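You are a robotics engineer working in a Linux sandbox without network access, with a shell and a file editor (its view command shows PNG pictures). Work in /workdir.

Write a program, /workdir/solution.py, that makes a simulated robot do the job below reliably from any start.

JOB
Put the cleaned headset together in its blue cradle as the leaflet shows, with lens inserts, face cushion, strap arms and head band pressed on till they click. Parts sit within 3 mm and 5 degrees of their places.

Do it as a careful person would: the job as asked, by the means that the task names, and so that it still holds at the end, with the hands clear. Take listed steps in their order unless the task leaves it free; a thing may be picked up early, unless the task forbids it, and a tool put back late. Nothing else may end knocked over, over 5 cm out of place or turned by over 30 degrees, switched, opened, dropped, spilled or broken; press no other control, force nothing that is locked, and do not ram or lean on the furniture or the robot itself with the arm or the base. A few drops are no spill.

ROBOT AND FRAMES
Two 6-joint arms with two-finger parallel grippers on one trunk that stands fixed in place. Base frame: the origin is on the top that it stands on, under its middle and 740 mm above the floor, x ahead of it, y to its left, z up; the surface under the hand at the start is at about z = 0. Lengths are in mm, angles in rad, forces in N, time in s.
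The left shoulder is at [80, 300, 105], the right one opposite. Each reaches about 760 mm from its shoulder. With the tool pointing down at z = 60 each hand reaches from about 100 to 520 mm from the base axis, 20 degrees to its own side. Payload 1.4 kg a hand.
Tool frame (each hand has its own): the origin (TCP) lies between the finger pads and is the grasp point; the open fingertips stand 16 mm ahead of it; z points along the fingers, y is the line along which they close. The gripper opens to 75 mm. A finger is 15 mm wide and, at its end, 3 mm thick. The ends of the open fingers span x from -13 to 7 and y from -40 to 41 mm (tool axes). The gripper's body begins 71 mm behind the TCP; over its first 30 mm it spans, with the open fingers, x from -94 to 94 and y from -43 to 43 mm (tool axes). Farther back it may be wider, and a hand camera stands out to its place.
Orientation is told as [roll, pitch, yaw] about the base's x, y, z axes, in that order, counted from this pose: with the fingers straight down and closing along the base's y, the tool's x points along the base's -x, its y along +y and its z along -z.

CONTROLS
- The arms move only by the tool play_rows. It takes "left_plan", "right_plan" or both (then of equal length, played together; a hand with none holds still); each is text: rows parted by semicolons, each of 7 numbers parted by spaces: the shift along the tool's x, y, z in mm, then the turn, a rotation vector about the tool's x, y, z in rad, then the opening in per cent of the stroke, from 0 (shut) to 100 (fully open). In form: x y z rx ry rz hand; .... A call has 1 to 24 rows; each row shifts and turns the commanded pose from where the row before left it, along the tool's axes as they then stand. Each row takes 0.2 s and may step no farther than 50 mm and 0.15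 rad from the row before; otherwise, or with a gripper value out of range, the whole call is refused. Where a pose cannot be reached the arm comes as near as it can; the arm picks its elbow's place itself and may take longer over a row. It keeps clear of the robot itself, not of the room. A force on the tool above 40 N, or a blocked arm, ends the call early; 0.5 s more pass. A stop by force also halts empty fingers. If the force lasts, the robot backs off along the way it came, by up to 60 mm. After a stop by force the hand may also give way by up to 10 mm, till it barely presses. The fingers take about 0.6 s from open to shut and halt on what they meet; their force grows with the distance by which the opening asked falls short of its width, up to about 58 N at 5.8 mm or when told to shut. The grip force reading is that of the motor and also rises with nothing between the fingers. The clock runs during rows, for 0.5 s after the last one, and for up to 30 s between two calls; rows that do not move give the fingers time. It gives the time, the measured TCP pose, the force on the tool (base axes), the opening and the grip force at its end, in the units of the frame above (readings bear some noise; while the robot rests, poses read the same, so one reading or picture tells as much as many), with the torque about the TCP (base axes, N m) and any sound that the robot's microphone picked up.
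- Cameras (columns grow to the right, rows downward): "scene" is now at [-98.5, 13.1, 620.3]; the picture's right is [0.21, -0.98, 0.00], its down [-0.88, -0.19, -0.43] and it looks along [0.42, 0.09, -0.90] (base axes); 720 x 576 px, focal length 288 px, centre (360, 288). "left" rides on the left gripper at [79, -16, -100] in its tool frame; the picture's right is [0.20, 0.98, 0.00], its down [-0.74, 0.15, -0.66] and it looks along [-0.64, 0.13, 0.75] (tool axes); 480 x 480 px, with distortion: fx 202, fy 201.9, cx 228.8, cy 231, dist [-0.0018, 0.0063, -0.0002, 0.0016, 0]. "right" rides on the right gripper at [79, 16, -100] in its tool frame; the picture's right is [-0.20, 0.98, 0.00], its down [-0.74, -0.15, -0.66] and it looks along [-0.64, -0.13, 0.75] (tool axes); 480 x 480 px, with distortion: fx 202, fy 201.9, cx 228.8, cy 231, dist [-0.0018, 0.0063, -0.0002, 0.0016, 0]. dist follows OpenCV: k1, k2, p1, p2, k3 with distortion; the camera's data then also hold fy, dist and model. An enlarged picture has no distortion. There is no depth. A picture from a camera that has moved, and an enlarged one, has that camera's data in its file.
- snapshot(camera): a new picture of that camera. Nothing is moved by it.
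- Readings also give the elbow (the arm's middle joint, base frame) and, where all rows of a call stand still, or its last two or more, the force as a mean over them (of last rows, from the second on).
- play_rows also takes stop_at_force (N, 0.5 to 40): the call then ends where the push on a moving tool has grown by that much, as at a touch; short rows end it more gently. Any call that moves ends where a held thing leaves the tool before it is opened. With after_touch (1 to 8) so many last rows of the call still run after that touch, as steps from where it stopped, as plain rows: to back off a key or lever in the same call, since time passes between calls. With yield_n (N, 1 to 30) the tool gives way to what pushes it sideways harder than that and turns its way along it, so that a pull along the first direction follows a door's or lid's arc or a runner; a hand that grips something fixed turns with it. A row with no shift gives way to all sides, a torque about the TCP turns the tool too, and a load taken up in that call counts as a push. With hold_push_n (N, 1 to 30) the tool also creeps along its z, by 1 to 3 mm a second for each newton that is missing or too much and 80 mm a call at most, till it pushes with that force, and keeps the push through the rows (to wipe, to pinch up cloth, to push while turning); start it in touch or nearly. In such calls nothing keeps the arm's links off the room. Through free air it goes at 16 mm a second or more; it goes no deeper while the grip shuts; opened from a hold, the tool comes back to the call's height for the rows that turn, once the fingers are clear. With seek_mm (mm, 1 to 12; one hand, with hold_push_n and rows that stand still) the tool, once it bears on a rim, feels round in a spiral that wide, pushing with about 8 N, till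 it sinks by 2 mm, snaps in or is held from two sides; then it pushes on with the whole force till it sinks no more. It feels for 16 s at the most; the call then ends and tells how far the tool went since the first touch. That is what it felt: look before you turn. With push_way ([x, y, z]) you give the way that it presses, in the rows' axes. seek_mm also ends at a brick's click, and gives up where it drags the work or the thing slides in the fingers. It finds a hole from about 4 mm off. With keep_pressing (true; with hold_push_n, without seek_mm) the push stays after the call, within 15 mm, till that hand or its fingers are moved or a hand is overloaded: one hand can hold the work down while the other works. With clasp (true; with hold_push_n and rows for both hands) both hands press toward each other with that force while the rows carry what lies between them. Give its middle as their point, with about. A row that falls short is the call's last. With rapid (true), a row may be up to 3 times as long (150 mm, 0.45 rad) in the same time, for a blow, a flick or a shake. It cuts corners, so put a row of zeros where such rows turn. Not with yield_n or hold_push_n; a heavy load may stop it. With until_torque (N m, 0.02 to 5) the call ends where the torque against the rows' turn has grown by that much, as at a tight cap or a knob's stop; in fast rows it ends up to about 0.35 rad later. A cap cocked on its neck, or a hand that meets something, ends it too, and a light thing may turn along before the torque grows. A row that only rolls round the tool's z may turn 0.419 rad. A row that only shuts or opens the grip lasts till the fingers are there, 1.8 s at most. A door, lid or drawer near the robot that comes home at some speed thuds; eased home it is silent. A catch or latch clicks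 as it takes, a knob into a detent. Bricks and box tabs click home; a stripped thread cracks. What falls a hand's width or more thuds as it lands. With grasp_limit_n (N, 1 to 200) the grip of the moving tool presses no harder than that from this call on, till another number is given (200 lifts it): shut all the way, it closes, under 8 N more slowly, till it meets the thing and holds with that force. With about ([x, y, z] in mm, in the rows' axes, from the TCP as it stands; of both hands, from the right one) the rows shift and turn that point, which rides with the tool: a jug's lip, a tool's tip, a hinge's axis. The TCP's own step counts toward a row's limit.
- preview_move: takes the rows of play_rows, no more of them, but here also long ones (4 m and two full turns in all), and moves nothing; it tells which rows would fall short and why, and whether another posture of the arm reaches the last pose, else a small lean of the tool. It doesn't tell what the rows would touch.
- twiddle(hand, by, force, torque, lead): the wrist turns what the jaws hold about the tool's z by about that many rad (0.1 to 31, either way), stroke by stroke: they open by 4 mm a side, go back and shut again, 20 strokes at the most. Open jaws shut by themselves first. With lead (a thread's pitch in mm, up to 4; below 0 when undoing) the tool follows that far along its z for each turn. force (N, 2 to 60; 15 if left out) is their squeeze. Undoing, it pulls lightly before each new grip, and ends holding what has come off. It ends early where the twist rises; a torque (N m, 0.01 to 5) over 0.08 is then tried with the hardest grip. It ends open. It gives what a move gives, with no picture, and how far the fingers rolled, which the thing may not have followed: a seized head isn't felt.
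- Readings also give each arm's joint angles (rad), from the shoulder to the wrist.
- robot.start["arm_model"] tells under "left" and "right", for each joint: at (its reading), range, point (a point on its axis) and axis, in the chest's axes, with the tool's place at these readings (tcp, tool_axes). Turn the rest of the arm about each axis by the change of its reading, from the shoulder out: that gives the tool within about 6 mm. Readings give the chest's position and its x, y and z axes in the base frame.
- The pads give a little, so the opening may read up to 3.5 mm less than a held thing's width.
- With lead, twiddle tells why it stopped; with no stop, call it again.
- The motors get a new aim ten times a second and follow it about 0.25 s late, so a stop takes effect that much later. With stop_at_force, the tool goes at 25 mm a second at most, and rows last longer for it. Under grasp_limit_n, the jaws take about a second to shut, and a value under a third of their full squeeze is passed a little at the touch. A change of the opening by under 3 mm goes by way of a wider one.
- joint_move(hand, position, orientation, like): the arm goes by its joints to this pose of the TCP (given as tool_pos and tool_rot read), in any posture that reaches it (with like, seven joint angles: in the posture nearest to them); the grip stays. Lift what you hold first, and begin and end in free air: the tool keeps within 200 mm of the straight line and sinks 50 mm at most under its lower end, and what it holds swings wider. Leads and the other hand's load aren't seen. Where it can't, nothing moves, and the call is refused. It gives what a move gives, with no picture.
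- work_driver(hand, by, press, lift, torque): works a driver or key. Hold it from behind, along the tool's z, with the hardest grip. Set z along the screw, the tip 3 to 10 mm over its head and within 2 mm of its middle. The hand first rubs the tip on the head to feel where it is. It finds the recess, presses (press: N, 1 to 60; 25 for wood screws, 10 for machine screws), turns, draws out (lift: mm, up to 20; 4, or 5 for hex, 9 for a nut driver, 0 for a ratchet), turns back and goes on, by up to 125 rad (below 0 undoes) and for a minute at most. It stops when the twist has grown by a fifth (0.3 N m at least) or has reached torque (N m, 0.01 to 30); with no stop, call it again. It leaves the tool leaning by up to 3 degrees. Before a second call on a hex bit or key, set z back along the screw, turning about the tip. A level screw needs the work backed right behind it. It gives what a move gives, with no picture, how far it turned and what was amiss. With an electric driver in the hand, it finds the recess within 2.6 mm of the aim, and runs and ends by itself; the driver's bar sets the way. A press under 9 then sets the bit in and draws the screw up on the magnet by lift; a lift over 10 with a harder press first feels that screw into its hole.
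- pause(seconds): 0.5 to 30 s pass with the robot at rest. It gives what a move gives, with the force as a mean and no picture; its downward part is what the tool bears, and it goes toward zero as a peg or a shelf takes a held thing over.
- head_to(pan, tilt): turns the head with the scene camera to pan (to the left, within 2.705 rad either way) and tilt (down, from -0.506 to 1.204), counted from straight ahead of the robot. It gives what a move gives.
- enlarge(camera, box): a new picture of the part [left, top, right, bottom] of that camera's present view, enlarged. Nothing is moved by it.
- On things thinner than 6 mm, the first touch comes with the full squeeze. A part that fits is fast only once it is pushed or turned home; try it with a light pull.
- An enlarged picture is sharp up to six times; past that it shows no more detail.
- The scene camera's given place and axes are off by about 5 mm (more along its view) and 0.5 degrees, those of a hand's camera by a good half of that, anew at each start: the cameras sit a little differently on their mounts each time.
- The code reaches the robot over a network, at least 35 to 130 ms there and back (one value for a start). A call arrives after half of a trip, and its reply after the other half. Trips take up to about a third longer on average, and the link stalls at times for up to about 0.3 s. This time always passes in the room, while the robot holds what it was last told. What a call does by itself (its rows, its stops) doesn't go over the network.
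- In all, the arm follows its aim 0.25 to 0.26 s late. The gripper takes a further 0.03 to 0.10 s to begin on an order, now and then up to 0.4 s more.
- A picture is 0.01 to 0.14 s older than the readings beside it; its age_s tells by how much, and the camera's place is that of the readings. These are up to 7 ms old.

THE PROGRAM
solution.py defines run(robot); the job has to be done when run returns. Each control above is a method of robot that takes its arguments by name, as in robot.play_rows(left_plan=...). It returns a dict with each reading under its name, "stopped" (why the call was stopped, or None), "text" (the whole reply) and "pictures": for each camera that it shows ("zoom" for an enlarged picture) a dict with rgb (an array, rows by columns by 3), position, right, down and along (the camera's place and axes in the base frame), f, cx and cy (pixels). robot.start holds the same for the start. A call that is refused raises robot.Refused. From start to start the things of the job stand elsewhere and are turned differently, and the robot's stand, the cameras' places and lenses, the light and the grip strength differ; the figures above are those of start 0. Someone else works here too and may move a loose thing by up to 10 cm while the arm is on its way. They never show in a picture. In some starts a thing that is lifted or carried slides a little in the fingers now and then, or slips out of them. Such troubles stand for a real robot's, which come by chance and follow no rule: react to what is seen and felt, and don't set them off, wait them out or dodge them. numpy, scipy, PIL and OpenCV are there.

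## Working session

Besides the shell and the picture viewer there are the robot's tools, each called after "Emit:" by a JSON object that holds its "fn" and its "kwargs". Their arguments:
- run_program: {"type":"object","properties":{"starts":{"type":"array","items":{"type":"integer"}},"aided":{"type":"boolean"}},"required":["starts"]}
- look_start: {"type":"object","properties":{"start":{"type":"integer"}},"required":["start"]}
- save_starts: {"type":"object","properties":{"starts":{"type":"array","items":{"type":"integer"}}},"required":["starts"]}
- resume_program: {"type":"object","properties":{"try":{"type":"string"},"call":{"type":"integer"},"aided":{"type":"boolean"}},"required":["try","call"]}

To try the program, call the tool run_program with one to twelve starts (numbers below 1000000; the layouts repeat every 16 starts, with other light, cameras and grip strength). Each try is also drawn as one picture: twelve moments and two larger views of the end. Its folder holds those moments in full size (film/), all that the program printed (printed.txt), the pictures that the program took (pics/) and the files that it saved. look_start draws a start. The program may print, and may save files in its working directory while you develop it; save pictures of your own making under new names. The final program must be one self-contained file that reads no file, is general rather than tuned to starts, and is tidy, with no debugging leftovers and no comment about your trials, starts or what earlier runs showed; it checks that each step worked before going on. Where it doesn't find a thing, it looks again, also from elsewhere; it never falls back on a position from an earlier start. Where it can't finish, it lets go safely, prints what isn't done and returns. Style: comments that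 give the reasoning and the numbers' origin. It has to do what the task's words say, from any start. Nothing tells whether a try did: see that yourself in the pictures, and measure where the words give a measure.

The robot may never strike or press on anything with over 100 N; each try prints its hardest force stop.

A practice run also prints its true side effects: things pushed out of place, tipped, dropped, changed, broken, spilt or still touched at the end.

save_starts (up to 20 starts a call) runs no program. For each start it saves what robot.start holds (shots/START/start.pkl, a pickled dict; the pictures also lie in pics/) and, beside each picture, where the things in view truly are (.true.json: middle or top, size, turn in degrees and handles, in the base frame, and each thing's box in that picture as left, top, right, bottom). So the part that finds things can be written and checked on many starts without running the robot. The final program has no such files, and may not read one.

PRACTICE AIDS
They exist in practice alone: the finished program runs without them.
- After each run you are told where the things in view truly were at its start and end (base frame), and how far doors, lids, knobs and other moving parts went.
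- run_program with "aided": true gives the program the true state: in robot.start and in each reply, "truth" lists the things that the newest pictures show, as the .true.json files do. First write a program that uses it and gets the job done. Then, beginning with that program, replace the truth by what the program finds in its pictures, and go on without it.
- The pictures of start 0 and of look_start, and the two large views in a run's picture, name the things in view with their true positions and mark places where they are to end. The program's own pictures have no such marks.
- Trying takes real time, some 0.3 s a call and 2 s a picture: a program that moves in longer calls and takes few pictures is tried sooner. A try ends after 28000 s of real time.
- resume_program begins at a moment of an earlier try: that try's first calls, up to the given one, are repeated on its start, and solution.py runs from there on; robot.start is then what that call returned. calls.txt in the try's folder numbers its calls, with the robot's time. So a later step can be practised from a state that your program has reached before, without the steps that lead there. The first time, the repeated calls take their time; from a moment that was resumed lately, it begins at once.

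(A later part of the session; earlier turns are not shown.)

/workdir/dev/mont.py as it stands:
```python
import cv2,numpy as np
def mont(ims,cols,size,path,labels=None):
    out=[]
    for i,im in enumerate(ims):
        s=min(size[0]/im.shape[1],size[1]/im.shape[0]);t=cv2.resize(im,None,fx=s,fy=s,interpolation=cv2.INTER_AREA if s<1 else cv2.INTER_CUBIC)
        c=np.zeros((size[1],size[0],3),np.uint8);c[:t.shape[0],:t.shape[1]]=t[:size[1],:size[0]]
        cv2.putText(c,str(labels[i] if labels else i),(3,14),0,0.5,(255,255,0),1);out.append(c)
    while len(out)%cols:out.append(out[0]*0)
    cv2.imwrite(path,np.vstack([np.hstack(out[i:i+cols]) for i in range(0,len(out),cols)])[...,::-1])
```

```bash
cd /workdir; cat src/60_parts.py src/70_find.py src/75_scene.py
```

```text
# ---------------------------------------------------------------------------
# The parts, their places, and the ways to hold them
# ---------------------------------------------------------------------------

FALLEN = np.pi / 2 - 0.032  # a strap or the band on its side rests on one end and on its collar or block


class Grasp:
    """The tool's pose in a part's frame, the width gripped there, and how much it is disliked."""

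    def __init__(self, tool, width, cost=0.0):
        self.tool, self.width, self.cost = tool, width, cost
        self.opening = min(width + 14, STROKE)


def grasps(place, acrosses, leans, width, cost=0.0, depth=0.0):
    """The pads at a place or by a depth past it, closing level at these angles from y, the tool leaning forward.

    Upright grasps are liked best: the camera then looks down on the work.
    """
    return [Grasp(pose(place, across * Z) @ DOWN @ pose(turn=-np.radians(lean) * Y) @ pose(depth * Z - PAD), width,
                  cost + abs(lean) / 30) for across in acrosses for lean in leans]


class Place(Frame):
    """Where a part can be put. entry: how far above it the part first meets its guides."""

    def __init__(self, local, parent=None, entry=0.0):
        super().__init__(local, parent)
        self.entry = entry


class Part(Thing):
    """A part of the headset.

    mates: its points that meet the guides of its seat. turns: about z, after which it looks the same.
    """

    def __init__(self, name, mesh, colour, seats, mates, turns, holds, mixups=(0,)):
        super().__init__(name, mesh, None, [(colour, mesh.surface(90))], mixups)
        self.seats, self.mates, self.holds = seats, np.array(mates, float), holds
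        self.turns = [pose(turn=2 * np.pi * k / turns * Z) for k in range(turns)]
        self.spheres = np.c_[mesh.surface(120), np.full(120, 3)]
        self.clicks = True
        self.seat = None  # set once the part is home
        self.last_seen = np.full(2, np.inf)  # where over the table it went missing


def make_parts(visor):
    """The parts in the leaflet's order. The pads' middle is 8 mm from the fingertips' rim."""
    def seats(top, *places):
        return [Place(pose(place), visor, top - place[2]) for place in places]

    def ring(name, mesh, colour, height, width):
        holds = grasps((0, 37, 10), [0, np.pi], flat, width)
        for s in BOTH:  # off its middle a ring is pressed on unevenly
            holds += grasps((s * 38, -37, 10), [0, np.pi], flat, width, 3)
        return Part(name, mesh, colour, seats(PIN_TOP, (0, 0, height)), [(s * PIN, 0, 0) for s in BOTH], 1, holds, (0, np.pi))

    def lens():
        part = Part("lens insert", lens_shape(), "orange", barrels, [(0, 0, 0)], 24, grasps((0, 0, 10), [0], flat, 46))
        part.marks = [("orange", part.cloud[norm(part.cloud[:, :2]) > 18][::10])]
        return part

    def strap():
        holds = grasps((0, 0, 110.5), [np.pi / 2], steep, 6) + grasps((0, 0, 110.5), [0], steep, 22, 1)
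        for leans in (np.array([45, 60, 90]), np.array([-45, -60, -90])):  # lying, it is taken with the pads 10 mm up
            holds += grasps((-3.5 * np.sign(leans[0]), 0, 110.5), [0], leans, 22, 3)
        part = Part("strap arm", strap_shape(), "white", sockets, [(0, 0, 0)], 2, holds, (0, np.pi))
        part.rests = [pose([-60, 0, 2.9], FALLEN * Y)]
        return part

    # The wrist cannot point straight down at the height of the straps' tips, so there the tool has to lean.
    flat, steep, fallen = (0, 15, 30, -15), (0, 10, 20, 28, 36, 44, 52, 60), (75, 90, -45, -60, -75, -90)
    barrels = seats(BARREL_TOP, *[(s * BARREL[0], BARREL[1], PLATE) for s in BOTH])
    sockets = seats(PLATE, *[(s * SOCKET, 0, 23) for s in BOTH])
    spacer = ring("spacer frame", spacer_shape(), "grey", PLATE, 7.7)
    spacer.clicks = False
    cushion = ring("face cushion", cushion_shape(), "black", PLATE + 10, 12.6)
    # The band is the heaviest part, so its block goes deep between the fingers. End to end only its top can be had.
    band = Part("head band", band_shape(), "white", seats(143, (0, 0, 121.5)), [(s * SOCKET, 0, 0) for s in BOTH], 2,
                grasps((0, 0, 80), [0], steep, 33.5, depth=14) + grasps((0, 0, 86.5), [np.pi / 2], steep + fallen, 61.8, 4))
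    band.rests.append(pose([0, 45, 14.4], FALLEN * X))
    return [lens(), lens(), spacer, cushion, strap(), strap(), band]


# ---------------------------------------------------------------------------
# Finding: where in a picture a thing may be, by its colours and shape
# ---------------------------------------------------------------------------

CELL, RIM = 4, 35  # maps of the table have cells of 4 mm, and a rim of cells as wide as half the longest thing
TABLE = np.stack(np.meshgrid(*(np.arange(low - RIM * CELL, high + RIM * CELL, CELL)
                               for low, high in ((-40, 640), (-720, 720))), indexing="ij"), -1)  # all that is in reach
AROUND = {"orange": 41, "blue": 101, "black": 17, "grey": 11, "white": 17}  # cells: a few times a thing's thickness


def colours(view):
    """How much each pixel looks like each material, from 0 to 1.

    Colours are ratios to the table's wood, which cancels the light and the camera's cast. In logarithms,
    red over green is +0.4 on the lens rings and -0.5 on the cradle; blue over red is +0.6 on all grey
    things; brightness is -0.6 on the cushion, about 0 on the spacer and +0.3 or more on straps and band.
    """
    def ramp(values, none, full):
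        return np.clip((values - none) / (full - none), 0, 1)

    r, g, b = np.log(view.smooth + 8).transpose(2, 0, 1)
    tones = np.array([r - g, b - r, (r + g + b) / 3])
    wood = tones[1] <= max(-0.2, tones[1].min())
    red, blue, light = tones - np.median(tones[:, wood], axis=1)[:, None, None]
    cradle = ramp(red, -0.3, -0.42) * ramp(blue, 0.6, 0.9)
    grey = ramp(blue, 0.15, 0.5) * (1 - cradle)
    return {"orange": ramp(red, 0.1, 0.3), "blue": cradle, "black": grey * ramp(light, -0.1, -0.45),
            "grey": grey * ramp(light, -0.7, -0.4), "white": grey * ramp(light, -0.25, 0.15),
            "wood": ramp(np.abs(blue), 0.4, 0.25) * ramp(np.abs(red), 0.2, 0.1)}


def laid_flat(view, image, height):
    """An image of the view as a map of the level plane at this height; 0 where that is out of sight."""
    at = view.pixels(np.dstack([TABLE, np.full(TABLE.shape[:2], height)])) - 0.5
    return cv2.remap(np.float32(image), np.float32(np.clip(at, -9, 9999)), None, cv2.INTER_LINEAR)


def candidates(view, marks, covered):
    """The likeliest level poses of a thing with these marks, best first.

    The picture is laid flat at each height of the thing. A pose scores where its marks fall on their
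    colour more than their surroundings do. A thing in full sight scores 0.3 or more.
    """
    clear, likeness = 1 - view.mask(covered, True), colours(view)
    reach = max(norm(points[:, :2]).max() for _, points in marks)
    yaws = np.arange(0, 2 * np.pi, 1.5 * CELL / reach)
    rows, columns = np.array(TABLE.shape[:2]) - 2 * RIM
    scores = np.zeros((len(yaws), rows, columns), np.float32)
    for colour, points in marks:
        heights, around = np.round(points[:, 2] / 6) * 6, (AROUND[colour],) * 2
        for z in set(heights):
            value, seen = laid_flat(view, likeness[colour] * clear, z), laid_flat(view, clear, z)
            layer = (value - seen * cv2.blur(value, around) / (cv2.blur(seen, around) + 0.01)) / len(points) / len(marks)
            for score, yaw in zip(scores, yaws):
                for i, j, _ in np.round(apply(pose(turn=yaw * Z), points[heights == z]) / CELL).astype(int) + RIM:
                    score += layer[i:i + rows, j:j + columns]
    best, found = scores.max(0), []
    while len(found) < 4 and best.max() > 0.15:
        i, j = np.unravel_index(best.argmax(), best.shape)
        found.append((best[i, j], pose([*TABLE[i + RIM, j + RIM], 0], yaws[scores[:, i, j].argmax()] * Z)))
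        best[max(i - 9, 0):i + 10, max(j - 9, 0):j + 10] = 0
    return found


# ---------------------------------------------------------------------------
# The scene: what is known to be where, and the looks that tell it
# ---------------------------------------------------------------------------

GOOD = 0.65  # share of an outline on edges: a right fit has 0.8 or more, a wrong one 0.55 or less


class Scene:
    """An eye is an arm, for the camera on its hand, or None for the head's."""

    def __init__(self, robot):
        self.robot = robot
        self.arms = [Arm(robot, side) for side in SIDES]
        self.head = Frame(np.eye(4), Frame(camera_pose(robot.start["pictures"]["scene"])))
        plate = cradle_shape().surface(200)
        self.cradle = Thing("cradle", cradle_shape(), None,
                            [("blue", plate[(np.abs(plate[:, :2]) > [88, 50]).any(1)]),
                             ("black", level(rounded(68, 34, 20, 6), PLATE))], (0, np.pi))
        self.visor = Thing("headset visor", visor_shape(), self.cradle)
        self.leaflet, self.rack = Thing("leaflet", leaflet_shape()), Thing("slotted block", rack_shape())
        self.parts = make_parts(self.visor)
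        self.known = []
        self.bare = np.zeros(TABLE.shape[:2], bool)  # where the head has seen bare wood

    def group(self, thing):
        """A thing with all that rides on it."""
        return [other for other in [self.cradle, self.visor, self.rack] + self.parts if thing in other.lineage()]

    def loose(self):
        return [thing for thing in self.known if thing.parent is None and thing not in (self.cradle, self.leaflet)]

    def missing(self):
        """Large and tall parts come first: once found they are masked, and no smaller one is taken for them."""
        return [part for part in self.parts[::-1] if part not in self.known]

    def forget(self, part):
        self.known = [thing for thing in self.known if thing is not part]
        part.ride(None)
        part.last_seen = part.world[:2, 3]

    def free_seats(self, part):
        return [seat for seat in part.seats if all(other.seat is not seat for other in self.parts)]

    def perches(self, part):
        """Where a part can stand off the table: on the catch of a free seat, and a strap in a free slot."""
        places = [Place(raised(seat.local, 2), seat.parent, seat.entry - 2) for seat in self.free_seats(part)]
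        if part.name == "strap arm" and self.rack in self.known:
            places += [Place(pose(slot), self.rack, 22) for slot in SLOTS]
        others = [other for other in self.loose() if other.name == part.name and other is not part]
        return [place for place in places if all(norm(other.world[:3, 3] - place.world[:3, 3]) > 15 for other in others)]

    def play(self, thing, doubt):
        """How a loose thing may differ from where it was seen. On a perch it can also lean and sit higher."""
        turn = max(doubt / 60, 0.04)
        if thing.corners()[:, 2].min() > 4:
            return spread(np.array([doubt, doubt, 1]), np.array([0.02, 0.02, turn]))
        return level_spread(thing, doubt, turn)

    def view(self, eye, things=(), margin=0):
        """A picture, enlarged round these things with a margin in mm."""
        name, camera = (eye.side, eye.camera) if eye else ("scene", self.head)
        plain = View(self.robot.start["pictures"][name], camera)
        low, high = np.zeros(2), plain.size
        if things:
            points = np.vstack([thing.corners() for thing in things])
            pixels = np.clip(plain.pixels(points), 0, plain.size)
            margin *= plain.f / norm(points.mean(0) - camera.world[:3, 3])
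            # Keep the picture's own proportions, and enlarge no more than five times.
            half = plain.size * np.clip((np.ptp(pixels, axis=0) / 2 + margin) / plain.size, 0.1, 0.5).max()
            middle = np.clip((pixels.min(0) + pixels.max(0)) / 2, half, plain.size - half)
            low, high = middle - half, middle + half
        reply = self.robot.enlarge(camera=name, box=[int(round(v)) for v in (*low, *high)])
        for arm in self.arms:
            arm.listen(reply)
        spheres = np.vstack([BODY - [0, 0, 0, 24]] + [arm.spheres() + [0, 0, 0, 4] for arm in self.arms if arm is not eye])
        return View(reply["pictures"]["zoom"], camera, self.known + ([eye.gripper] if eye else []), spheres)

    def calibrate(self, arm):
        """Find where the hand's camera really sits, from the open fingers in its picture."""
        pairs = [(self.view(arm), arm.gripper)]
        Fit({arm.camera: spread(2.5, 0.005)}).rough(pairs).fine(pairs)

    # ----- finding things

    def confirm(self, eye, thing, guesses, doubt):
        """Try these poses on an enlarged picture and keep the best. Tells whether one fits, or None if it is hidden."""
        shapes, before = self.group(thing), thing.local
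        thing.local = guesses[0]
        view = self.view(eye, shapes, 15 + 2 * doubt)
        view.things += [shape for shape in shapes if shape not in view.things]
        pairs, results = [(view, shape) for shape in shapes], []
        for guess in guesses if view.exposure(thing) > 0.55 else []:
            thing.local = guess
            free = {thing: self.play(thing, doubt)}
            if eye:
                free[eye.tool] = spread(4, 0.015)
            elif thing is self.cradle:  # its known size and level plate also tell the head's true height and tilt
                free[self.head] = spread(np.array([4, 4, 8]), 0.008)
            fit = Fit(free).rough(pairs, view.things).fine(pairs)
            results.append((fit.share(pairs) * all(fit.share([pair]) > 0.4 for pair in pairs), fit.poses()))
            fit.restore()
        thing.local = before
        if not results:
            return None
        share, poses = max(results, key=lambda result: result[0])
        if share > GOOD:
            fit.restore(poses)
            self.known += [shape for shape in shapes if shape not in self.known]
            if eye:
                eye.trust_sight()
        return bool(share > GOOD)

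    def search(self, eye, view, thing):
        """Try the four places on the table where the picture looks most like the thing."""
        covered = self.known + ([eye.gripper] if eye else [])
        found = [(score, T, rest) for rest in thing.rests for score, T in candidates(
            view, [(colour, apply(rest, points)) for colour, points in thing.marks], covered)]
        return any(self.confirm(eye, thing, [T @ pose(turn=a * Z) @ rest for a in thing.mixups], 8)
                   for _, T, rest in sorted(found, key=lambda one: -one[0])[:4])

    def search_rack(self, eye, view):
        """The rack is of the table's own wood, so it is found by the missing straps that stand in it."""
        straps = [part for part in self.missing() if part.name == "strap arm"]
        for strap, slot in zip(straps, SLOTS):
            strap.parent, strap.local = self.rack, pose(slot)
        self.rack.marks = [(colour, apply(strap.local, points)) for strap in straps for colour, points in strap.marks]
        self.rack.mixups = np.arange(12) * np.pi / 6 if len(straps) == 1 else (0,)
        found = self.search(eye, view, self.rack)
        for strap in straps:
            strap.ride(None)
        return found

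    def look_round(self, eye):
        """Search one picture for all that is missing."""
        view = self.view(eye)
        if not eye:
            self.bare |= laid_flat(view, colours(view)["wood"], 0) > 0.5
        if self.cradle not in self.known:  # it comes first, since the head is set right on it
            if eye or not self.search(eye, view, self.cradle):
                return
            self.find_leaflet(view)
        for part in self.missing():
            near = [place for place in self.perches(part) if norm(place.world[:2, 3] - part.last_seen) < 120]
            if not (part in self.known or any(self.confirm(eye, part, [place.world], 1.5) for place in near)
                    or part.name == "strap arm" and self.search_rack(eye, view)):
                self.search(eye, view, part)

    def find_leaflet(self, view):
        """The leaflet stands behind the cradle and faces the same way."""
        self.leaflet.local = self.cradle.world @ pose(190 * Y)
        pairs = [(view, self.leaflet)]
        Fit({self.leaflet: spread(np.array([55, 28, 0.1]), np.array([0.002, 0.002, 0.05]))}).rough(pairs).fine(pairs)
        self.known.append(self.leaflet)

    def review(self):
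        """See whether the loose parts are still where they were: someone else works here too."""
        for thing in self.loose():
            if thing is not self.rack and self.confirm(None, thing, [thing.local], 3) is False:
                self.forget(thing)

    # ----- measuring a hand against the things

    def feel(self, arm, view=None):
        """Measure how the held part lies in the fingers, from a picture of its own unless one is given.

        It can slide along the pads and turn about their axis, but mostly it stays put. So that an edge
        behind it is not taken for a slide, a new pose has to fit clearly better than the old one.
        """
        part = arm.held
        pairs, results = [(view or self.view(arm, [part], 20), part)], []
        for slide, handicap in ((0.1, 0 if view else 0.1), (1.5, 0.05), (6, 0.1)):
            if results and max(results)[0] > 0.93 - handicap:
                break
            play = spread(np.array([slide, min(slide, 1), slide]), np.minimum(slide / 50, [0.025, 1, 0.025]),
                          inv(part.local) @ pose(PAD))
            fit = Fit({part: play}).rough(pairs, [arm.gripper]).fine(pairs)
            results.append((fit.share(pairs) - handicap, slide, fit.share(pairs), part.local))
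            fit.restore()
        *_, share, lie = max(results)
        if share < GOOD:
            raise Setback(f"the {part.name} cannot be made out in the fingers")
        part.local = lie

    def sight(self, arm, target, doubt, cross=False):
        """Correct the hand's pose, doubtful by so many mm, from the target and its neighbours in the hand's picture.

        With cross, or if the hand sees little of the target, the head's picture of the held part counts too.
        """
        shapes, held = self.group(target), [arm.held] if arm.held else []
        near = self.view(arm, shapes + held, 12 + 3 * doubt)
        fars = [self.view(None, shapes + held, 12 + 3 * doubt)] if held and (cross or near.exposure(target) < 0.2) else []
        if held:
            self.feel(arm, near)
        around = [thing for thing in self.known if thing not in held + [self.leaflet] and near.exposure(thing) > 0.05]
        telling = [(near, thing) for thing in around] + [(far, arm.held) for far in fars]  # these move with the hand
        pairs = telling + [(far, shape) for far in fars for shape in shapes]
        free = {thing: self.play(thing, 2) for thing in around if thing in self.loose()}
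        free[self.visor] = level_spread(self.visor, 0.2, 0.003)  # it has a little play in the cradle
        free[self.head] = spread(0.3, 0.0005)
        if fars:
            pairs.append((near, arm.held))
            free[arm.held] = spread(0.3, 0.004)
        for slack in (doubt, 2 * doubt + 2):
            tool = {arm.tool: spread(slack, slack / 250)}
            fit = Fit({**tool, **free})
            Fit(tool).rough(telling, held + [arm.gripper])
            if target in free:
                Fit({target: self.play(target, slack)}).rough([(near, target)], near.things)
            if fit.fine(pairs).share([pair for pair in telling if pair[1] in shapes + held]) > GOOD:
                return arm.trust_sight()
            fit.restore()
        if target in self.parts:
            self.forget(target)
        raise Setback(f"the {target.name} is not seen where it should be")
```

```bash
cd /workdir; cat src/77_plan.py
```

```text
# ---------------------------------------------------------------------------
# Planning: which arm, which grasp, which way
# ---------------------------------------------------------------------------

WALL = 380  # the wall stands farther than this behind the visor
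BACK_OFF = pose(-35 * Z)  # from a grasp to where the fingers are clear of the part
LIFT = 28  # takes a strap out of its slot, which is 22 mm deep
FOLDED = np.array([-0.45, 1.9, 1.3, np.pi / 2, 0])  # an arm without its first joint; the hand is then 175 mm up
PARKED = np.r_[-0.25, FOLDED]
DETOUR = 9  # the cost of setting a part down on the way, against that of an awkward grasp


def lifted(q, by):
    """The arm swung up at the shoulder, which unlike a straight lift never runs the wrist into its stop."""
    return q - [0, by, 0, 0, 0, 0]


class Room:
    """What an arm has to keep clear of, with the other arm parked or where it is."""

    def __init__(self, scene, arm, without=None, parked=False):
        other = scene.arms[arm is scene.arms[0]]
        self.arm, self.side = arm, arm.side
        spheres = arm_spheres(other.side, PARKED if parked else other.q, other.load())
        self.robot = np.vstack([BODY, spheres + [0, 0, 0, 25]])
        self.to_cradle = inv(scene.cradle.world)
        self.headset = np.vstack([apply(thing.world, thing.cloud[::40]) for thing in scene.group(scene.cradle)])
        self.tree = cKDTree(np.vstack([apply(thing.world, thing.cloud) for thing in scene.known if thing is not without]))

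    def gaps(self, spheres):
        """Each sphere's distance from the nearest thing. The links come first, as from arm_spheres."""
        centres = spheres[..., :3]
        robot = norm(centres[..., None, :] - self.robot[:, :3]) - self.robot[:, 3]
        robot[..., :len(LINKS), :len(FEET)] = np.inf  # the links stand on a foot
        return np.minimum.reduce([self.tree.query(centres, distance_upper_bound=100)[0], centres[..., 2], robot.min(-1),
                                  WALL - apply(self.to_cradle, centres)[..., 1]]) - spheres[..., 3]

    def handling(self, place, turn, grasp, margin=0.06):
        """How awkward it is to take up or put down a part at a place; inf if it cannot be done.

        Joints near their ends count, and things near the arm. The margin in rad is for the bias
        that is yet to be seen and for the command's lead.
        """
        tool = place.world @ turn @ grasp.tool
        qs = [inverse(self.side, T) for T in (tool, tool @ BACK_OFF, raised(tool, place.entry + 8))]
        tightest = min(leeway(q - self.arm.bias) for q in qs)
        if tightest < margin:
            return np.inf
        hand = hand_spheres(self.side, grasp.width + 6)
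        spheres = np.array([arm_spheres(self.side, q, hand) for q in qs])
        gaps = self.gaps(spheres)
        if gaps.min() < 0:
            return np.inf
        # The fingertips are placed by sight; farther from them an error of angle adds up.
        wanted = np.minimum(1.5 + 0.12 * norm(spheres[0, :, :3] - apply(tool, PAD)), 30)
        strain = max(0, 0.25 - tightest) * 12 + max(0, (wanted - gaps).max()) / 3
        if place.parent:  # a seat is found by sight, so the hand's camera has to see enough of the headset
            seen = apply(inv(raised(tool, place.entry) @ self.arm.camera.local), self.headset)
            strain += max(0, 4 - 16 * np.mean(np.abs(seen[:, :2]).max(1) < 1.05 * seen[:, 2]))
        return strain

    def best_turn(self, part, place, grasp, margin=0.06):
        return min(((self.handling(place, turn, grasp, margin), turn) for turn in part.turns), key=lambda one: one[0])

    def route(self, start, goal):
        """Joint angles from start to goal: the shortest of some ways up, across and down that keeps 30 mm clear."""
        def folded(q, posture):
            return np.r_[q[0], posture, q[4:]]

        def tucked(q, posture):
            return np.r_[q[0], posture, np.pi / 2, 0]

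        def travel(way):
            return norm(np.diff(way, axis=0) * LEVERS)

        postures = [(-0.1, 1.7, 1.25), (-0.45, 1.9, 1.3), (-0.3, 1.5, 1.35), (-0.7, 2.0, 1.2), (-0.7, 1.6, 1.35),
                    (0.1, 1.2, 1.35), (-0.9, 2.3, 1.3)]
        ways = [[start, lifted(start, a), lifted(goal, b), goal] for a, b in itertools.product((0, 0.12, 0.3, 0.5), repeat=2)]
        ways += [[start, lifted(start, a), form(start, p), form(goal, p), lifted(goal, b), goal]
                 for a, b in itertools.product((0, 0.2), repeat=2) for p in postures for form in (folded, tucked)]
        hand = self.arm.load()
        ends = self.gaps(np.array([arm_spheres(self.side, q, hand) for q in (start, goal)]))
        best = (np.inf, None)
        for way in sorted(ways, key=lambda way: travel(way).sum()):
            if any(leeway(q) < min(0.06, leeway(start), leeway(goal)) for q in way):
                continue
            path = np.vstack([np.linspace(a, b, int(length / 22) + 2)[1:]
                              for a, b, length in zip(way, way[1:], travel(way)) if length > 0] + [goal])
            spheres = np.array([arm_spheres(self.side, q, hand) for q in np.vstack([start, path])])
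            # Near its ends the path need only be as clear as they are.
            wanted = np.minimum.reduce([np.full(spheres.shape[:2], 30.0)]
                                       + [gap - 3 + 0.3 * norm(spheres[..., :3] - end[:, :3])
                                          for gap, end in zip(ends, spheres[[0, -1]])])
            short = (wanted - self.gaps(spheres)).max()
            if short <= 0:
                return path
            if short < best[0]:
                best = (short, path)
        if best[0] > 18:
            raise Setback(f"{self.side} arm: no clear way")
        return best[1]


class Planner:
    def __init__(self, scene):
        self.scene = scene
        self.tries = collections.Counter()  # by arm and grasp, so that a second try is a different one

    def rooms(self, part):
        return {arm: Room(self.scene, arm, part, True) for arm in self.scene.arms}

    def options(self, part, place, rooms):
        """The strain of each arm and grasp that can handle the part at a place."""
        strains = {(arm, grasp): room.best_turn(part, place, grasp)[0] + (grasp.cost + self.tries[arm, grasp]) / 2
                   for arm, room in rooms.items() for grasp in part.holds}
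        return {key: strain for key, strain in strains.items() if strain < np.inf}

    def direct(self, part):
        """For each free seat, the cost, arm and grasp of the best way to take the part straight there."""
        rooms, plans = self.rooms(part), []
        takes = self.options(part, Place(part.world, None, LIFT - 8), rooms)
        for seat in self.scene.free_seats(part):
            puts = self.options(part, seat, rooms)
            plans.append(min([(takes[key] + puts[key], *key, seat) for key in takes if key in puts]
                             + [(DETOUR, None, None, seat)], key=lambda plan: plan[0]))
        return plans

    def plan(self, parts):
        """Which of these like parts to take, with which arm and grasp, and where to."""
        plans = []
        for part in parts:
            for cost, arm, grasp, seat in self.direct(part):
                before, part.local, part.seat = part.local, seat.world, seat
                # Other things being equal, the harder one goes first, while there is more room.
                cost += 1.01 * sum(self.direct(other)[0][0] for other in parts if other is not part)
                part.local, part.seat = before, None
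                plans.append((cost, part, arm, grasp, seat))
        _, part, arm, grasp, seat = min(plans, key=lambda plan: plan[0])
        if arm:
            return part, arm, grasp, seat
        takes = self.options(part, Place(part.world, None, LIFT - 8), self.rooms(part))
        for arm, grasp in sorted(takes, key=takes.get)[:6]:
            with contextlib.suppress(Setback):
                return part, arm, grasp, self.stopover(part, arm, grasp)
        raise Setback(f"the {part.name} cannot be brought to its place")

    def stops(self, part):
        """Where a part can be set down for a new grip: on bare wood, and a strap also on its perches."""
        scene = self.scene
        # A gap in the wood as narrow as a part is the part itself, or its shadow; the known things are checked below.
        bare = cv2.morphologyEx(np.uint8(scene.bare), cv2.MORPH_CLOSE, np.ones((15, 15), np.uint8))
        inside = cv2.distanceTransform(bare, cv2.DIST_L2, 3) * CELL
        room, places = Room(scene, scene.arms[0], part, True), scene.perches(part) if part.name == "strap arm" else []
        yaws = np.arange(12 if len(part.turns) < 12 else 1) * np.pi / 6
        for x, y, yaw, rest in itertools.product(range(140, 480, 55), range(-495, 500, 55), yaws, part.rests):
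            T = pose([x, y, 0], yaw * Z) @ rest
            points = apply(T, part.spheres[::4, :3])
            i, j = np.round((points[:, :2] - TABLE[0, 0]) / CELL).astype(int).T
            if (inside[i, j].min() > 30 and room.tree.query(points, distance_upper_bound=50)[0].min() > 30
                    and (norm(points[:, None] - BODY[:, :3]) - BODY[:, 3]).min() > 20):
                places.append(Place(T))
        return places

    def stopover(self, part, arm, grasp):
        """The best place where this arm can set the part down so that either arm can take it on to a seat."""
        rooms, best = self.rooms(part), (np.inf, None)
        onward = sorted([(strain, *key) for seat in self.scene.free_seats(part)
                         for key, strain in self.options(part, seat, rooms).items()], key=lambda one: one[0])[:8]
        for stop in self.stops(part):
            cost = norm(stop.world[:2, 3] - part.world[:2, 3]) / 300
            if cost < best[0]:
                cost += rooms[arm].best_turn(part, stop, grasp)[0]
            for strain, second_arm, second_grasp in onward:
                if cost + strain < best[0]:
                    again = rooms[second_arm].best_turn(part, Place(stop.world, None, LIFT - 8), second_grasp, 0.12)[0]
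                    best = min(best, (cost + strain + again, stop), key=lambda one: one[0])
        if not best[1]:
            raise Setback(f"no place to set the {part.name} down")
        return best[1]
```

```bash
cd /workdir; cat src/80_job.py; cat dev/hooks.py; cat dev/ed.py; cat build.sh
```

```text
# ---------------------------------------------------------------------------
# The job
# ---------------------------------------------------------------------------


class Job:
    def __init__(self, robot):
        self.robot, self.scene = robot, Scene(robot)
        self.planner = Planner(self.scene)

    # ----- moving through free air

    def travel(self, arm, goal):
        arm.recall(goal)
        arm.follow(Room(self.scene, arm, arm.held).route(arm.q, goal))
        if arm.adrift:
            arm.anchor()
            arm.adrift = False

    def swing(self, arm, first_joint):
        goal = np.r_[first_joint, FOLDED]
        if np.abs(arm.q - goal).max() < 0.1:
            return
        if self.scene.known:
            self.travel(arm, goal)
        else:
            arm.follow(np.linspace(arm.q, goal, 12)[1:])

    def park(self):
        for arm in self.scene.arms:
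            self.swing(arm, PARKED[0])

    def approach(self, arm, tool, target):
        """Come down to a tool pose, given as a function, looking at the target on the way.

        Before the first look the hand may be 20 mm from where it is read, so that is taken 25 mm clear of everything.
        """
        room, q = Room(self.scene, arm, arm.held), inverse(arm.side, tool())
        lift = max(np.arange(0.06, 0.45, 0.03),
                   key=lambda by: min(room.gaps(arm_spheres(arm.side, lifted(q, by), arm.load())).min(), 25) - 10 * by)
        self.travel(arm, lifted(q, lift))
        arm.way_out = arm.tool.local
        for doubt, end in ((7, lift / 2), (2, 0)) if lift > 0.13 else ((7, 0),):
            if target:
                self.scene.sight(arm, target, doubt)
            arm.follow(np.linspace(arm.q, lifted(inverse(arm.side, tool()), end), 6)[1:])

    def withdraw(self, arm):
        way_out, arm.way_out = arm.way_out, None
        if way_out is not None:
            arm.line(way_out, 6)

    # ----- finding

    def get_ready(self):
        """Fold the arms out of the head's sight, find everything, and let each hand take its bearings on the cradle."""
        for arm in self.scene.arms:
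            up = lifted(arm.q, 0.3)
            arm.follow(np.vstack([np.linspace(arm.q, up, 5)[1:], np.linspace(up, np.r_[up[0], FOLDED], 10)[1:]]))
            self.scene.calibrate(arm)
        self.park()
        self.find([self.scene.cradle], [None])
        self.find(self.scene.parts, [None], False)
        for arm in self.scene.arms:
            x, y, _ = self.scene.cradle.world[:3, 3] - arm_base(arm.side)
            self.swing(arm, np.clip(-SIDES[arm.side] * np.arctan2(y, x) - 0.3, -0.8, 0.7))
            with contextlib.suppress(Setback):
                self.scene.sight(arm, self.scene.cradle, 10)
            self.park()

    def find(self, wanted, eyes, insist=True):
        """Look for the wanted things, and while one is missing again with the arms swung elsewhere."""
        scene = self.scene
        for first_joint in (None, 0.7, -1.1, 0.2, -0.7):
            if all(thing in scene.known for thing in wanted):
                break
            for arm in scene.arms if first_joint is not None else []:
                with contextlib.suppress(Setback):
                    self.swing(arm, first_joint)
            for eye in eyes:
                if any(thing not in scene.known for thing in wanted):
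                    scene.look_round(eye)
        self.park()
        lacking = [thing.name for thing in wanted if thing not in scene.known]
        if lacking and insist:
            raise Setback("not found: " + ", ".join(lacking))

    # ----- taking up

    def pick(self, arm, part, grasp):
        """Grip the part; tells the tool's pose there."""
        scene = self.scene
        turn = Room(scene, arm, part).best_turn(part, Place(part.world, None, LIFT - 8), grasp)[1]
        part.local = part.local @ turn

        def tool(back=np.eye(4)):
            return part.world @ grasp.tool @ back

        arm.opening = grasp.opening
        self.approach(arm, lambda: tool(BACK_OFF), part)
        arm.way_out = tool(BACK_OFF)
        for back in (5, 0):
            scene.sight(arm, part, 2)
            arm.line(tool(pose(-back * Z)), 6)
        if arm.trim(tool(), [PAD], 1.0, 3) > 3.5:  # half the room beside each finger
            raise Setback(f"the fingers do not get round the {part.name}")
        arm.grip(0)
        # The pads give by up to 3.5 mm; on a strap they may have caught the collar, which is 6 mm thicker.
        if not max(grasp.width - 4.5, 2) < arm.reading("width") < grasp.width + 7:
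            arm.grip(grasp.opening)
            scene.forget(part)
            raise Setback(f"the fingers missed the {part.name}")
        part.ride(arm.tool)
        arm.held, arm.way_out, arm.clicks = part, raised(arm.tool.local, LIFT), 0
        return arm.tool.local

    # ----- putting down

    def put(self, arm, grasp, place):
        """Bring the held part to a place and let it go there."""
        scene, part = self.scene, arm.held
        strain, turn = Room(scene, arm, part).best_turn(part, place, Grasp(inv(part.local), grasp.width), 0.02)
        if strain == np.inf:
            raise Setback(f"the {part.name} cannot be put there as it lies in the fingers")
        goal = Place(place.local @ turn, place.parent, place.entry)
        try:
            if place in part.seats:
                self.fit_on(arm, goal, 0)
                self.press(arm, goal)
            elif place.parent:
                self.fit_on(arm, goal, 3)  # let go short of the catch
            else:
                self.set_down(arm, self.tool_over(arm, goal, 0), 12)
        except Setback:
            if not arm.clicks:
                raise
        part.parent, part.local = None, goal.world
        if place in part.seats:
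            part.seat = place
            part.ride(scene.visor)
        self.let_go(arm)

    def let_go(self, arm):
        arm.held, arm.way_out = None, None
        with contextlib.suppress(Setback):
            arm.send([arm.q])  # take the push off before the fingers open
        arm.way_out = arm.tool.local @ BACK_OFF
        arm.grip(min(arm.reading("width") + 15, STROKE))
        self.withdraw(arm)

    def tool_over(self, arm, goal, height):
        return raised(goal.world, height) @ inv(arm.held.local)

    def miss(self, arm, goal):
        """How far the held part's mates are from their places: sideways, and the highest one's height."""
        off = apply(arm.held.world, arm.held.mates) - apply(goal.world, arm.held.mates)
        return norm(off[:, :2]).max(), off[:, 2].max()

    def lower(self, arm, tool, depth):
        """Go down the upright through a tool pose till something stops the hand, at most to this depth under it.

        A step is 6 mm, so what is met is pressed with about 6 N.
        """
        height = (arm.tool.local - tool)[2, 3]
        while height > 1 - depth and not arm.clicks:
            arm.line(raised(tool, max(height - 6, -depth - 1)), 3, False)
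            before, height = height, (arm.tool.local - tool)[2, 3]
            if height > before - 1.5:
                return

    def set_down(self, arm, tool, clearance):
        self.approach(arm, lambda: raised(tool, clearance), None)
        self.lower(arm, tool, 25)

    def fit_on(self, arm, goal, height):
        """Line the part up just over its guides, then lower it on them to a height."""
        scene, part, target = self.scene, arm.held, goal.lineage()[-1]
        self.approach(arm, lambda: self.tool_over(arm, goal, goal.entry + 7), target)
        scene.sight(arm, target, 2)
        arm.way_out = self.tool_over(arm, goal, goal.entry + 8)
        for _ in range(4):
            arm.trim(self.tool_over(arm, goal, goal.entry + 3), apply(part.local, part.mates), 0.7)
            scene.sight(arm, target, 1, True)
            if self.miss(arm, goal)[0] < 1:  # the guides' chamfers take up about 2 mm
                break
        self.lower(arm, self.tool_over(arm, goal, height), 0)
        if not arm.clicks:
            scene.sight(arm, target, 1.5, True)
            aside, above = self.miss(arm, goal)
            if above > goal.entry - 3.5 or aside > 5:  # on top of a guide, or beside it
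                raise Setback(f"the {part.name} did not slip on")

    def press(self, arm, goal):
        """Press ever harder till it clicks or, if it has no catch, lies flat."""
        part, aim = arm.held, arm.aim
        for force in (4, 8, 12, 16, 20, 24, 28, None):
            if arm.clicks or not part.clicks and self.miss(arm, goal)[1] < 1.5:
                return
            arm.send([aim + arm.lean(-force * Z, apply(part.world, part.mates).mean(0)) if force else arm.q])
        raise Setback(f"the {part.name} did not go home")

    # ----- the whole

    def recover(self, setback):
        """Find out whether the hands still hold what they did, and take them out of tight places."""
        print(setback)
        for arm in self.scene.arms:
            with contextlib.suppress(Setback):
                if arm.held:
                    arm.send([], rest=4)
                    if arm.reading("width") < 2:
                        self.scene.forget(arm.held)
                        arm.held = None
                self.withdraw(arm)

    def deliver(self, arm, grasp, place, origin):
        """Put the held part in its place; failing that, where it can be gripped anew; failing that, back."""
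        part = arm.held
        for attempt in range(8):
            try:
                self.withdraw(arm)
                if attempt < 6:
                    self.scene.feel(arm)
                    if attempt >= 4:
                        place = self.planner.stopover(part, arm, Grasp(inv(part.local), grasp.width))
                    return self.put(arm, grasp, place)
                self.set_down(arm, origin, LIFT)
                break
            except Setback as setback:
                self.recover(setback)
                if not arm.held:
                    return
        self.scene.forget(part)
        self.let_go(arm)

    def install(self, like):
        """Fit one of these like parts, or bring it a stage nearer."""
        scene = self.scene
        self.park()
        scene.review()
        self.find(like, [None] + scene.arms)
        part, arm, grasp, place = self.planner.plan(like)
        self.planner.tries[arm, grasp] += 1
        self.deliver(arm, grasp, place, self.pick(arm, part, grasp))

    def work(self):
        self.get_ready()
        for name in dict.fromkeys(part.name for part in self.scene.parts):
            for attempt in itertools.count():
                like = [part for part in self.scene.parts if part.name == name and not part.seat]
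                if not like:
                    break
                if attempt == 10:
                    raise Setback(f"the {name} will not go on, and the later parts must wait for it")
                try:
                    self.install(like)
                except Setback as setback:
                    self.recover(setback)


def run(robot):
    job = Job(robot)
    for step in (job.work, job.park):
        try:
            step()
        except Setback as setback:
            job.recover(setback)
    undone = [part.name for part in job.scene.parts if not part.seat]
    print("Not fitted: " + ", ".join(undone) if undone else "The headset is together.")


# ===== development hooks
import pickle, time, os, builtins
np.set_printoptions(precision=1,suppress=True,linewidth=200)
DBG=dict(n=0,job=None,t0=time.time())
def overlay(view,things,k=1):
    im=cv2.resize((255*(view.rgb/255.)**0.7).astype(np.uint8),None,fx=k,fy=k,interpolation=cv2.INTER_CUBIC)
    for th in things:
        p,n=view.outline(th)
        if not len(p): continue
        px=view.pixels(apply(th.world,p));off,_=view.edges_across(px,n,3)
        for u,r in zip(px,np.abs(off).min(1)):
            cv2.circle(im,tuple(int(v*16) for v in u*k-0.5),10,(0,255,0) if r<1.2 else (255,0,0),-1,cv2.LINE_AA,4)
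    return im
def tw(T): t=twist(T);return np.r_[t[:3],np.degrees(t[3:])]
def frames_of(sc):
    d=dict(head=sc.head,cradle=sc.cradle,visor=sc.visor,leaflet=sc.leaflet,rack=sc.rack)
    for i,p in enumerate(sc.parts): d[f'p{i}']=p
    for a in sc.arms: d[a.side]=a.tool;d[a.side+'cam']=a.camera;d[a.side+'grip']=a.gripper
    return d
def record(tag,pairs):
    sc=DBG['job'].scene;F=frames_of(sc);N={id(f):k for k,f in F.items()};views=list(dict.fromkeys(v for v,t in pairs));ids=[]
    for v in views:
        DBG['n']+=1;ids.append(DBG['n'])
        cv2.imwrite(f"o{DBG['n']:03d}.jpg",overlay(v,[t for u,t in pairs if u is v])[...,::-1],[1,85])
    if not ids: return ids
    with open('views.pkl','ab') as f: pickle.dump(dict(n=ids[0],tag=tag,local={k:f.local for k,f in F.items()},parent={k:N.get(id(f.parent)) for k,f in F.items()},headgiven=sc.head.parent.local,known=[N[id(t)] for t in sc.known],
        arms={a.side:dict(motors=inverse(a.side,a.read_pose()),cmd=inverse(a.side,a.command),width=a.reading('width'),bias=a.bias) for a in sc.arms},
        views=[dict(png=cv2.imencode('.jpg',v.rgb,[1,97])[1],f=v.f,cx=v.centre[0],cy=v.centre[1],cam=N[id(v.camera)],spheres=v.spheres,things=[N.get(id(t)) for t in v.things],fitted=[N.get(id(t)) for u,t in pairs if u is v]) for v in views]),f)
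    return ids
def clock(): return max(a.reply['clock'] for a in DBG['job'].scene.arms)
_init=Job.__init__
def init(self,robot): _init(self,robot);DBG['job']=self
Job.__init__=init
_fine=Fit.fine
def fine(self,pairs):
    _fine(self,pairs);DBG['fits'].append((self,pairs));return self
Fit.fine=fine;DBG['fits']=[]
def shares(fit,pairs):
    views=list(dict.fromkeys(v for v,t in pairs));things=list(dict.fromkeys(t for v,t in pairs))
    return ' '.join(t.name.split()[-1][:3]+'/'.join('%d'%(100*fit.share([(v,t)])) for v in views if (v,t) in fit.found) for t in things)
def wrap(cls,name,report):
    old=getattr(cls,name)
    def new(self,*a,**k):
        n0=len(DBG['fits']);pre=report(self,a,None,None,None);res='FAIL'
        try:
            res=old(self,*a,**k);return res
        finally:
            report(self,a,DBG['fits'][n0:],pre,res)
            if name!='feel' or len(a)<2: del DBG['fits'][n0:]
    setattr(cls,name,new)
def r_sight(sc,a,fits,pre,res):
    arm=a[0]
    if fits is None: return arm.tool.local,arm.held.local if arm.held else None
    if not fits: return
    fit,pairs=fits[-1]
    if len(a)>2 and arm.held and len({v for v,t in pairs})<2:
        fit=Fit({Frame(np.eye(4)):spread(1,1)});pairs=list(dict.fromkeys(p for f,ps in fits for p in ps));_fine(fit,pairs)
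    print('  sight' if len(a)>2 else '  feel',record('sight',pairs),'FAIL' if res=='FAIL' else '',len(fits),shares(fit,pairs),'|',tw(inv(pre[0])@arm.tool.local),tw(pose(-PAD)@arm.held.local@inv(pre[1])@pose(PAD)) if arm.held else '')
def r_feel(sc,a,fits,pre,res):
    if len(a)<2 or fits is None: return r_sight(sc,a,fits,pre,res)
def r_confirm(sc,a,fits,pre,res):
    if fits is None: return
    eye,thing,guesses,doubt=a
    if not fits: print('  confirm',thing.name,'hidden',guesses[0][:2,3]);return
    if not res: keep=thing.local;thing.local=guesses[0]
    print('  confirm',record('confirm',fits[-1][1]),eye.side if eye else 'head',thing.name,res,[int(100*f.share(p)) for f,p in fits],tw(thing.world)[[0,1,2,5]],'from guess %.0f'%norm(thing.world[:2,3]-guesses[0][:2,3]))
    if not res: thing.local=keep
def r_plain(sc,a,fits,pre,res):
    if fits: print('  fit',record('plain',fits[-1][1]),shares(*fits[-1]),tw(inv(fits[-1][0].before[0])@fits[-1][0].frames[0].local))
wrap(Scene,'sight',r_sight);wrap(Scene,'feel',r_feel);wrap(Scene,'confirm',r_confirm);wrap(Scene,'calibrate',r_plain);wrap(Scene,'find_leaflet',r_plain)
def r_look(sc,a,fits,pre,res):
    if fits is None: print(' look_round',a[0].side if a[0] else 'head','for',[t.name for t in sc.missing()])
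wrap(Scene,'look_round',r_look)
def r_plan(pl,a,fits,pre,res):
    if fits is not None and res!='FAIL':
        part,arm,grasp,place=res
        print('==',part.name,tw(part.world)[[0,1,5]],arm.side,'w',grasp.width,'lean %.0f'%np.degrees(np.arccos(-(part.world@grasp.tool)[2,2])),'seat' if place in part.seats else 'STOP',tw(place.world)[[0,1,2,5]],'t',clock(),'real %.0f'%(time.time()-DBG['t0']))
wrap(Planner,'plan',r_plan)
def r_pick(job,a,fits,pre,res):
    if fits is not None and a[0].held: print(' held',a[0].reading('width'),'off plan',tw(pose(-PAD)@a[1].local@a[2].tool@pose(PAD)))
wrap(Job,'pick',r_pick)
def r_step(tag):
    def rep(job,a,fits,pre,res):
        if fits is not None and a[0].held: print(' '+tag,'FAIL' if res=='FAIL' else '','off',tw(inv(a[1].world)@a[0].held.world),'F',a[0].reading('force'),'clicks',a[0].clicks,'t',clock())
    return rep
for nm in ('fit_on','press'): wrap(Job,nm,r_step(nm))
_miss=Job.miss
def miss(self,arm,goal): r=_miss(self,arm,goal);print('   miss %.1f %.1f'%r,'F',arm.reading('force'));return r
Job.miss=miss
_take=Arm.take_in
def take_in(self,r):
    _take(self,r)
    for k,v in r.items():
        if not k.startswith(('left','right','chest','head pan','stopped in','stops so')) and k not in('clock','text','truth','pictures') and v: print('  >>',r['clock'],k,v)
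    for l in r['text'].split('\n'):
        if l.split(':')[0] not in r: print('  >>text',l)
Arm.take_in=take_in
_lower=Job.lower
def lower(self,arm,tool,depth):
    _lower(self,arm,tool,depth);print('   lowered to',(arm.tool.local-tool)[:3,3],'clicks',arm.clicks)
Job.lower=lower
_listen=Arm.listen
def listen(self,r):
    if 'zoom' in r.get('pictures',{}) and self.side=='left':
        if not DBG.get('keys'): DBG['keys']=1;print('zoom keys',list(r))
        if r.get('heard'): print('  >>zoom heard',r['heard'])
    _listen(self,r)
Arm.listen=listen
_run=run
def run(robot):
    import io,sys
    out=sys.stdout;log=open('log.txt','w',buffering=1);sys.stdout=log
    try: _run(robot)
    finally:
        sys.stdout=out;log.close()
        L=open('log.txt').read().split('\n')
        print('\n'.join(l[:110] for l in L if l and not l.startswith((' ','==','zoom'))),'| t',clock(),'real %.0f'%(time.time()-DBG['t0']))
_trim=Arm.trim
def trim(self,T,points,within,tries=6):
    r=_trim(self,T,points,within,tries)
    if r>within: print('   trim left',(apply(self.tool.local,points)-apply(T,points)).ravel(),'leeway %.2f'%leeway(self.q-self.bias))
    return r
Arm.trim=trim
_recover=Job.recover
def recover(self,setback):
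    DBG['nf']=DBG.get('nf',0)+('not found' in str(setback))
    if DBG['nf']==1 and 'not found' in str(setback): raise setback
    _recover(self,setback)
Job.recover=recover
def sub(p,a,b):
    p='/workdir/'+p;s=open(p).read();assert s.count(a)==1,(p,a,s.count(a));open(p,'w').write(s.replace(a,b))
def between(p,a,b,new):
    p='/workdir/'+p;s=open(p).read();i=s.index(a);j=s.index(b,i) if b else len(s);open(p,'w').write(s[:i]+new+s[j:])
#!/bin/sh
# build.sh [extra dev files]: concatenates src (and the dev files) into solution.py
cd /workdir; cat src/*.py "$@" > solution.py; python3 -m py_compile solution.py
```

```bash
cd /workdir; ls runs | tail -20; cat dev/recs.py; cat dev/lib.py | head -60; cat dev/off_find.py; cat dev/plan2.py; cat dev/m.py
```

```text
016_start27
016_start28
016_start29
016_start30
016_start31
016_start32
016_start33
017_start1
018_start16
018_start17
018_start18
018_start21
018_start23
018_start25
018_start26
018_start28
018_start29
018_start32
018_start46
018_start48
exec(open('/workdir/dev/lib.py').read())
def recs(run):
    out=[]
    with open(glob.glob(f'/workdir/runs/{run}*/views.pkl')[0],'rb') as f:
        while True:
            try: out.append(pickle.load(f))
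            except EOFError: return out
def rebuild(r):
    """frames, things and views of a record"""
    F=dict(head=Frame(np.eye(4),Frame(r['headgiven'])),cradle=Thing('cradle',cradle_shape()),visor=Thing('visor',visor_shape()),leaflet=Thing('leaflet',leaflet_shape()),rack=Thing('rack',rack_shape()))
    for i,p in enumerate(make_parts(F["visor"])):F[f'p{i}']=p
    for s in SIDES: F[s]=Frame(np.eye(4));F[s+'cam']=Frame(np.eye(4));F[s+'grip']=Thing('gripper',gripper_shape(r['arms'][s]['width']))
    for k,f in F.items():
        f.local=r['local'][k]
        if k!='head': f.parent=F.get(r['parent'][k])
    V=[]
    for v in r['views']:
        w=View(dict(rgb=cv2.imdecode(v['png'],1),f=v['f'],cx=v['cx'],cy=v['cy']),F[v['cam']],[F[t] for t in v['things']],v['spheres']);w.fitted=[F[t] for t in v['fitted']];V.append(w)
    return F,V

class FakeRobot:
    def __init__(s,n): s.start=start(n)
def scene_at(r,n):
    """a Scene in the state of record r"""
    sc=Scene(FakeRobot(n));set_state(sc,r);return sc
def names(sc):
    d=dict(head=sc.head,cradle=sc.cradle,visor=sc.visor,leaflet=sc.leaflet,rack=sc.rack)
    for i,p in enumerate(sc.parts): d[f'p{i}']=p
    for a in sc.arms: d[a.side]=a.tool;d[a.side+'cam']=a.camera;d[a.side+'grip']=a.gripper
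    return d
def set_state(sc,r):
    F=names(sc);sc.head.parent.local=r['headgiven']
    for k,f in F.items():
        f.local=r['local'][k]
        if k!='head': f.parent=F.get(r['parent'][k])
    sc.known=[F[k] for k in r['known']]
    for a in sc.arms:
        a.held=next((p for p in sc.parts if p.parent is a.tool),None);a.bias=r['arms'][a.side]['bias']
def feed(sc,r):
    """next calls of sc.view give the record's pictures; the arms take the record's readings"""
    F=names(sc);vs=list(r['views'])
    for a in sc.arms:
        d=r['arms'][a.side];T=forward(a.side,d['motors']);rep=dict(a.reply)
        rep[a.side+'_tool_pos']=T[:3,3];rep[a.side+'_tool_rot']=Rotation.from_matrix((T@inv(DOWN))[:3,:3]).as_euler('xyz');rep[a.side+'_width']=d['width'];a.take_in(rep)
    def view(eye,things=(),margin=0):
        v=vs.pop(0);w=View(dict(rgb=cv2.imdecode(v['png'],1),f=v['f'],cx=v['cx'],cy=v['cy']),F[v['cam']],sc.known+([eye.gripper] if eye else []),v['spheres']);sc.last.append(w);return w
    sc.view=view;sc.last=[]
def tw(T): t=twist(T);return np.r_[t[:3],np.degrees(t[3:])]
def sh(sc,things):
    out=[]
    for v in sc.last:
        f=Fit({Frame(np.eye(4)):spread(1,1)}).fine([(v,t) for t in things]);out.append(' '.join('%s%d'%(t.name.split()[-1][:3],100*f.share([(v,t)])) for t in things))
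    return ' / '.join(out)
import glob,pickle,json,sys,time
for _f in sorted(glob.glob('/workdir/src/*.py')): exec(compile(open(_f).read(),_f,'exec'))
sys.path.insert(0,'/workdir/dev')
from mont import mont
np.set_printoptions(precision=2,suppress=True,linewidth=200)
def start(n): return pickle.load(open(f'/workdir/shots/{n}/start.pkl','rb'))
def truth(n):
    out={}
    for f in glob.glob(f'/workdir/shots/{n}/pics/*.true.json'):
        for t in json.load(open(f))['things']: out[t['name'],tuple(t['centre'])]=t
    return list(out.values())
def TP(t): return pose([*t['centre'][:2],t['foot_top_z'][0] if t['name']=='strap arm' else 0],np.radians(t['yaw'])*Z)
def overlay(view,things,k=1.5):
    im=cv2.resize((255*(view.rgb/255.)**0.7).astype(np.uint8),None,fx=k,fy=k,interpolation=cv2.INTER_CUBIC)
    for th in things:
        p,n=view.outline(th)
        if not len(p): continue
        px=view.pixels(apply(th.world,p));off,_=view.edges_across(px,n,3)
        for u,r in zip(px,np.abs(off).min(1)):
            cv2.circle(im,tuple(int(v*16) for v in u*k-0.5),14,(0,255,0) if r<1.2 else (255,0,0),-1,cv2.LINE_AA,4)
    return im
exec(open('/workdir/dev/lib.py').read())
class Fake:
    def __init__(s,n): s.start=start(n)
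    def enlarge(s,camera,box):
        p=dict(s.start['pictures'][camera]);H,W=p['rgb'].shape[:2];k=W/(box[2]-box[0])
        p['rgb']=cv2.warpAffine(p['rgb'],np.array([[k,0,(0.5-box[0])*k-0.5],[0,k,(0.5-box[1])*k-0.5]]),(W,H),flags=cv2.INTER_CUBIC)
        p['f']*=k;p['cx']=(p['cx']-box[0])*k;p['cy']=(p['cy']-box[1])*k
        return dict(pictures=dict(zoom=p))
def true_scene(n):
    sc=Scene(Fake(n));T=truth(n);by=lambda nm:[t for t in T if t['name']==nm]
    sc.cradle.local=TP(by('headset visor')[0]) if by('headset visor') else pose([365,-130,0],-np.pi/4*Z)
    sc.leaflet.local=TP(by('leaflet')[0])@pose([0,-96,0]) if by('leaflet') else sc.cradle.local@pose(190*Y);used={}
    for p in sc.parts:
        l=by(p.name);k=used.get(p.name,0);used[p.name]=k+1;p.local=TP(l[min(k,len(l)-1)])
        if k>=len(l): p.local=pose([400,500,0])
    st=sc.parts[4:6];d=st[1].local[:3,3]-st[0].local[:3,3];sc.rack.local=pose(st[0].local[:3,3]*[1,1,0],np.arctan2(d[1],d[0])*Z)
    sc.known=[sc.cradle,sc.visor,sc.leaflet,sc.rack]+sc.parts
    return sc
exec(open('/workdir/dev/off_find.py').read())
for n in map(int,sys.argv[1:]):
    sc=true_scene(n);pl=Planner(sc);out=[];t0=time.time()
    v=sc.view(None);sc.bare|=laid_flat(v,colours(v)['wood'],0)>0.5
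    for _ in range(12):
        todo=[p for p in sc.parts if p.seat is None]
        if not todo:break
        try: part,arm,g,place=pl.plan([p for p in todo if p.name==todo[0].name])
        except Setback as e: out.append('FAIL '+todo[0].name);todo[0].seat=sc.free_seats(todo[0])[0];todo[0].local=todo[0].seat.world;continue
        r=Room(sc,arm,part,True);c=r.best_turn(part,Place(part.world,None,20),g)[0];d=r.best_turn(part,place,g)[0]
        out.append(f"{part.name.split()[0][:4]} {arm.side[0]} w{g.width:.0f} l{np.degrees(np.arccos(-g.tool[2,2])):.0f} {c:.1f}+{d:.1f}"+('*' if g.cost>2.9 else '')+('' if place in part.seats else f' STOP{twist(place.world)[[0,1,2]].round()}'))
        part.local=place.world
        if place in part.seats: part.seat=place;part.ride(sc.visor)
    print(n,' | '.join(out),f'{time.time()-t0:.0f}s',flush=True)
import sys,glob,cv2
sys.path.insert(0,'/workdir/dev')
from mont import mont
run=glob.glob(f'/workdir/runs/{sys.argv[1]}*')[0];ids=[]
for a in sys.argv[2].split(','):
    p=a.split('-');ids+=list(range(int(p[0]),int(p[-1])+1))
cols=int(sys.argv[3]) if len(sys.argv)>3 else 4;sz=int(sys.argv[4]) if len(sys.argv)>4 else 400
mont([cv2.imread(f'{run}/o{i:03d}.jpg')[...,::-1] for i in ids],cols,(sz,sz),'/workdir/pics/v.png',ids)
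```

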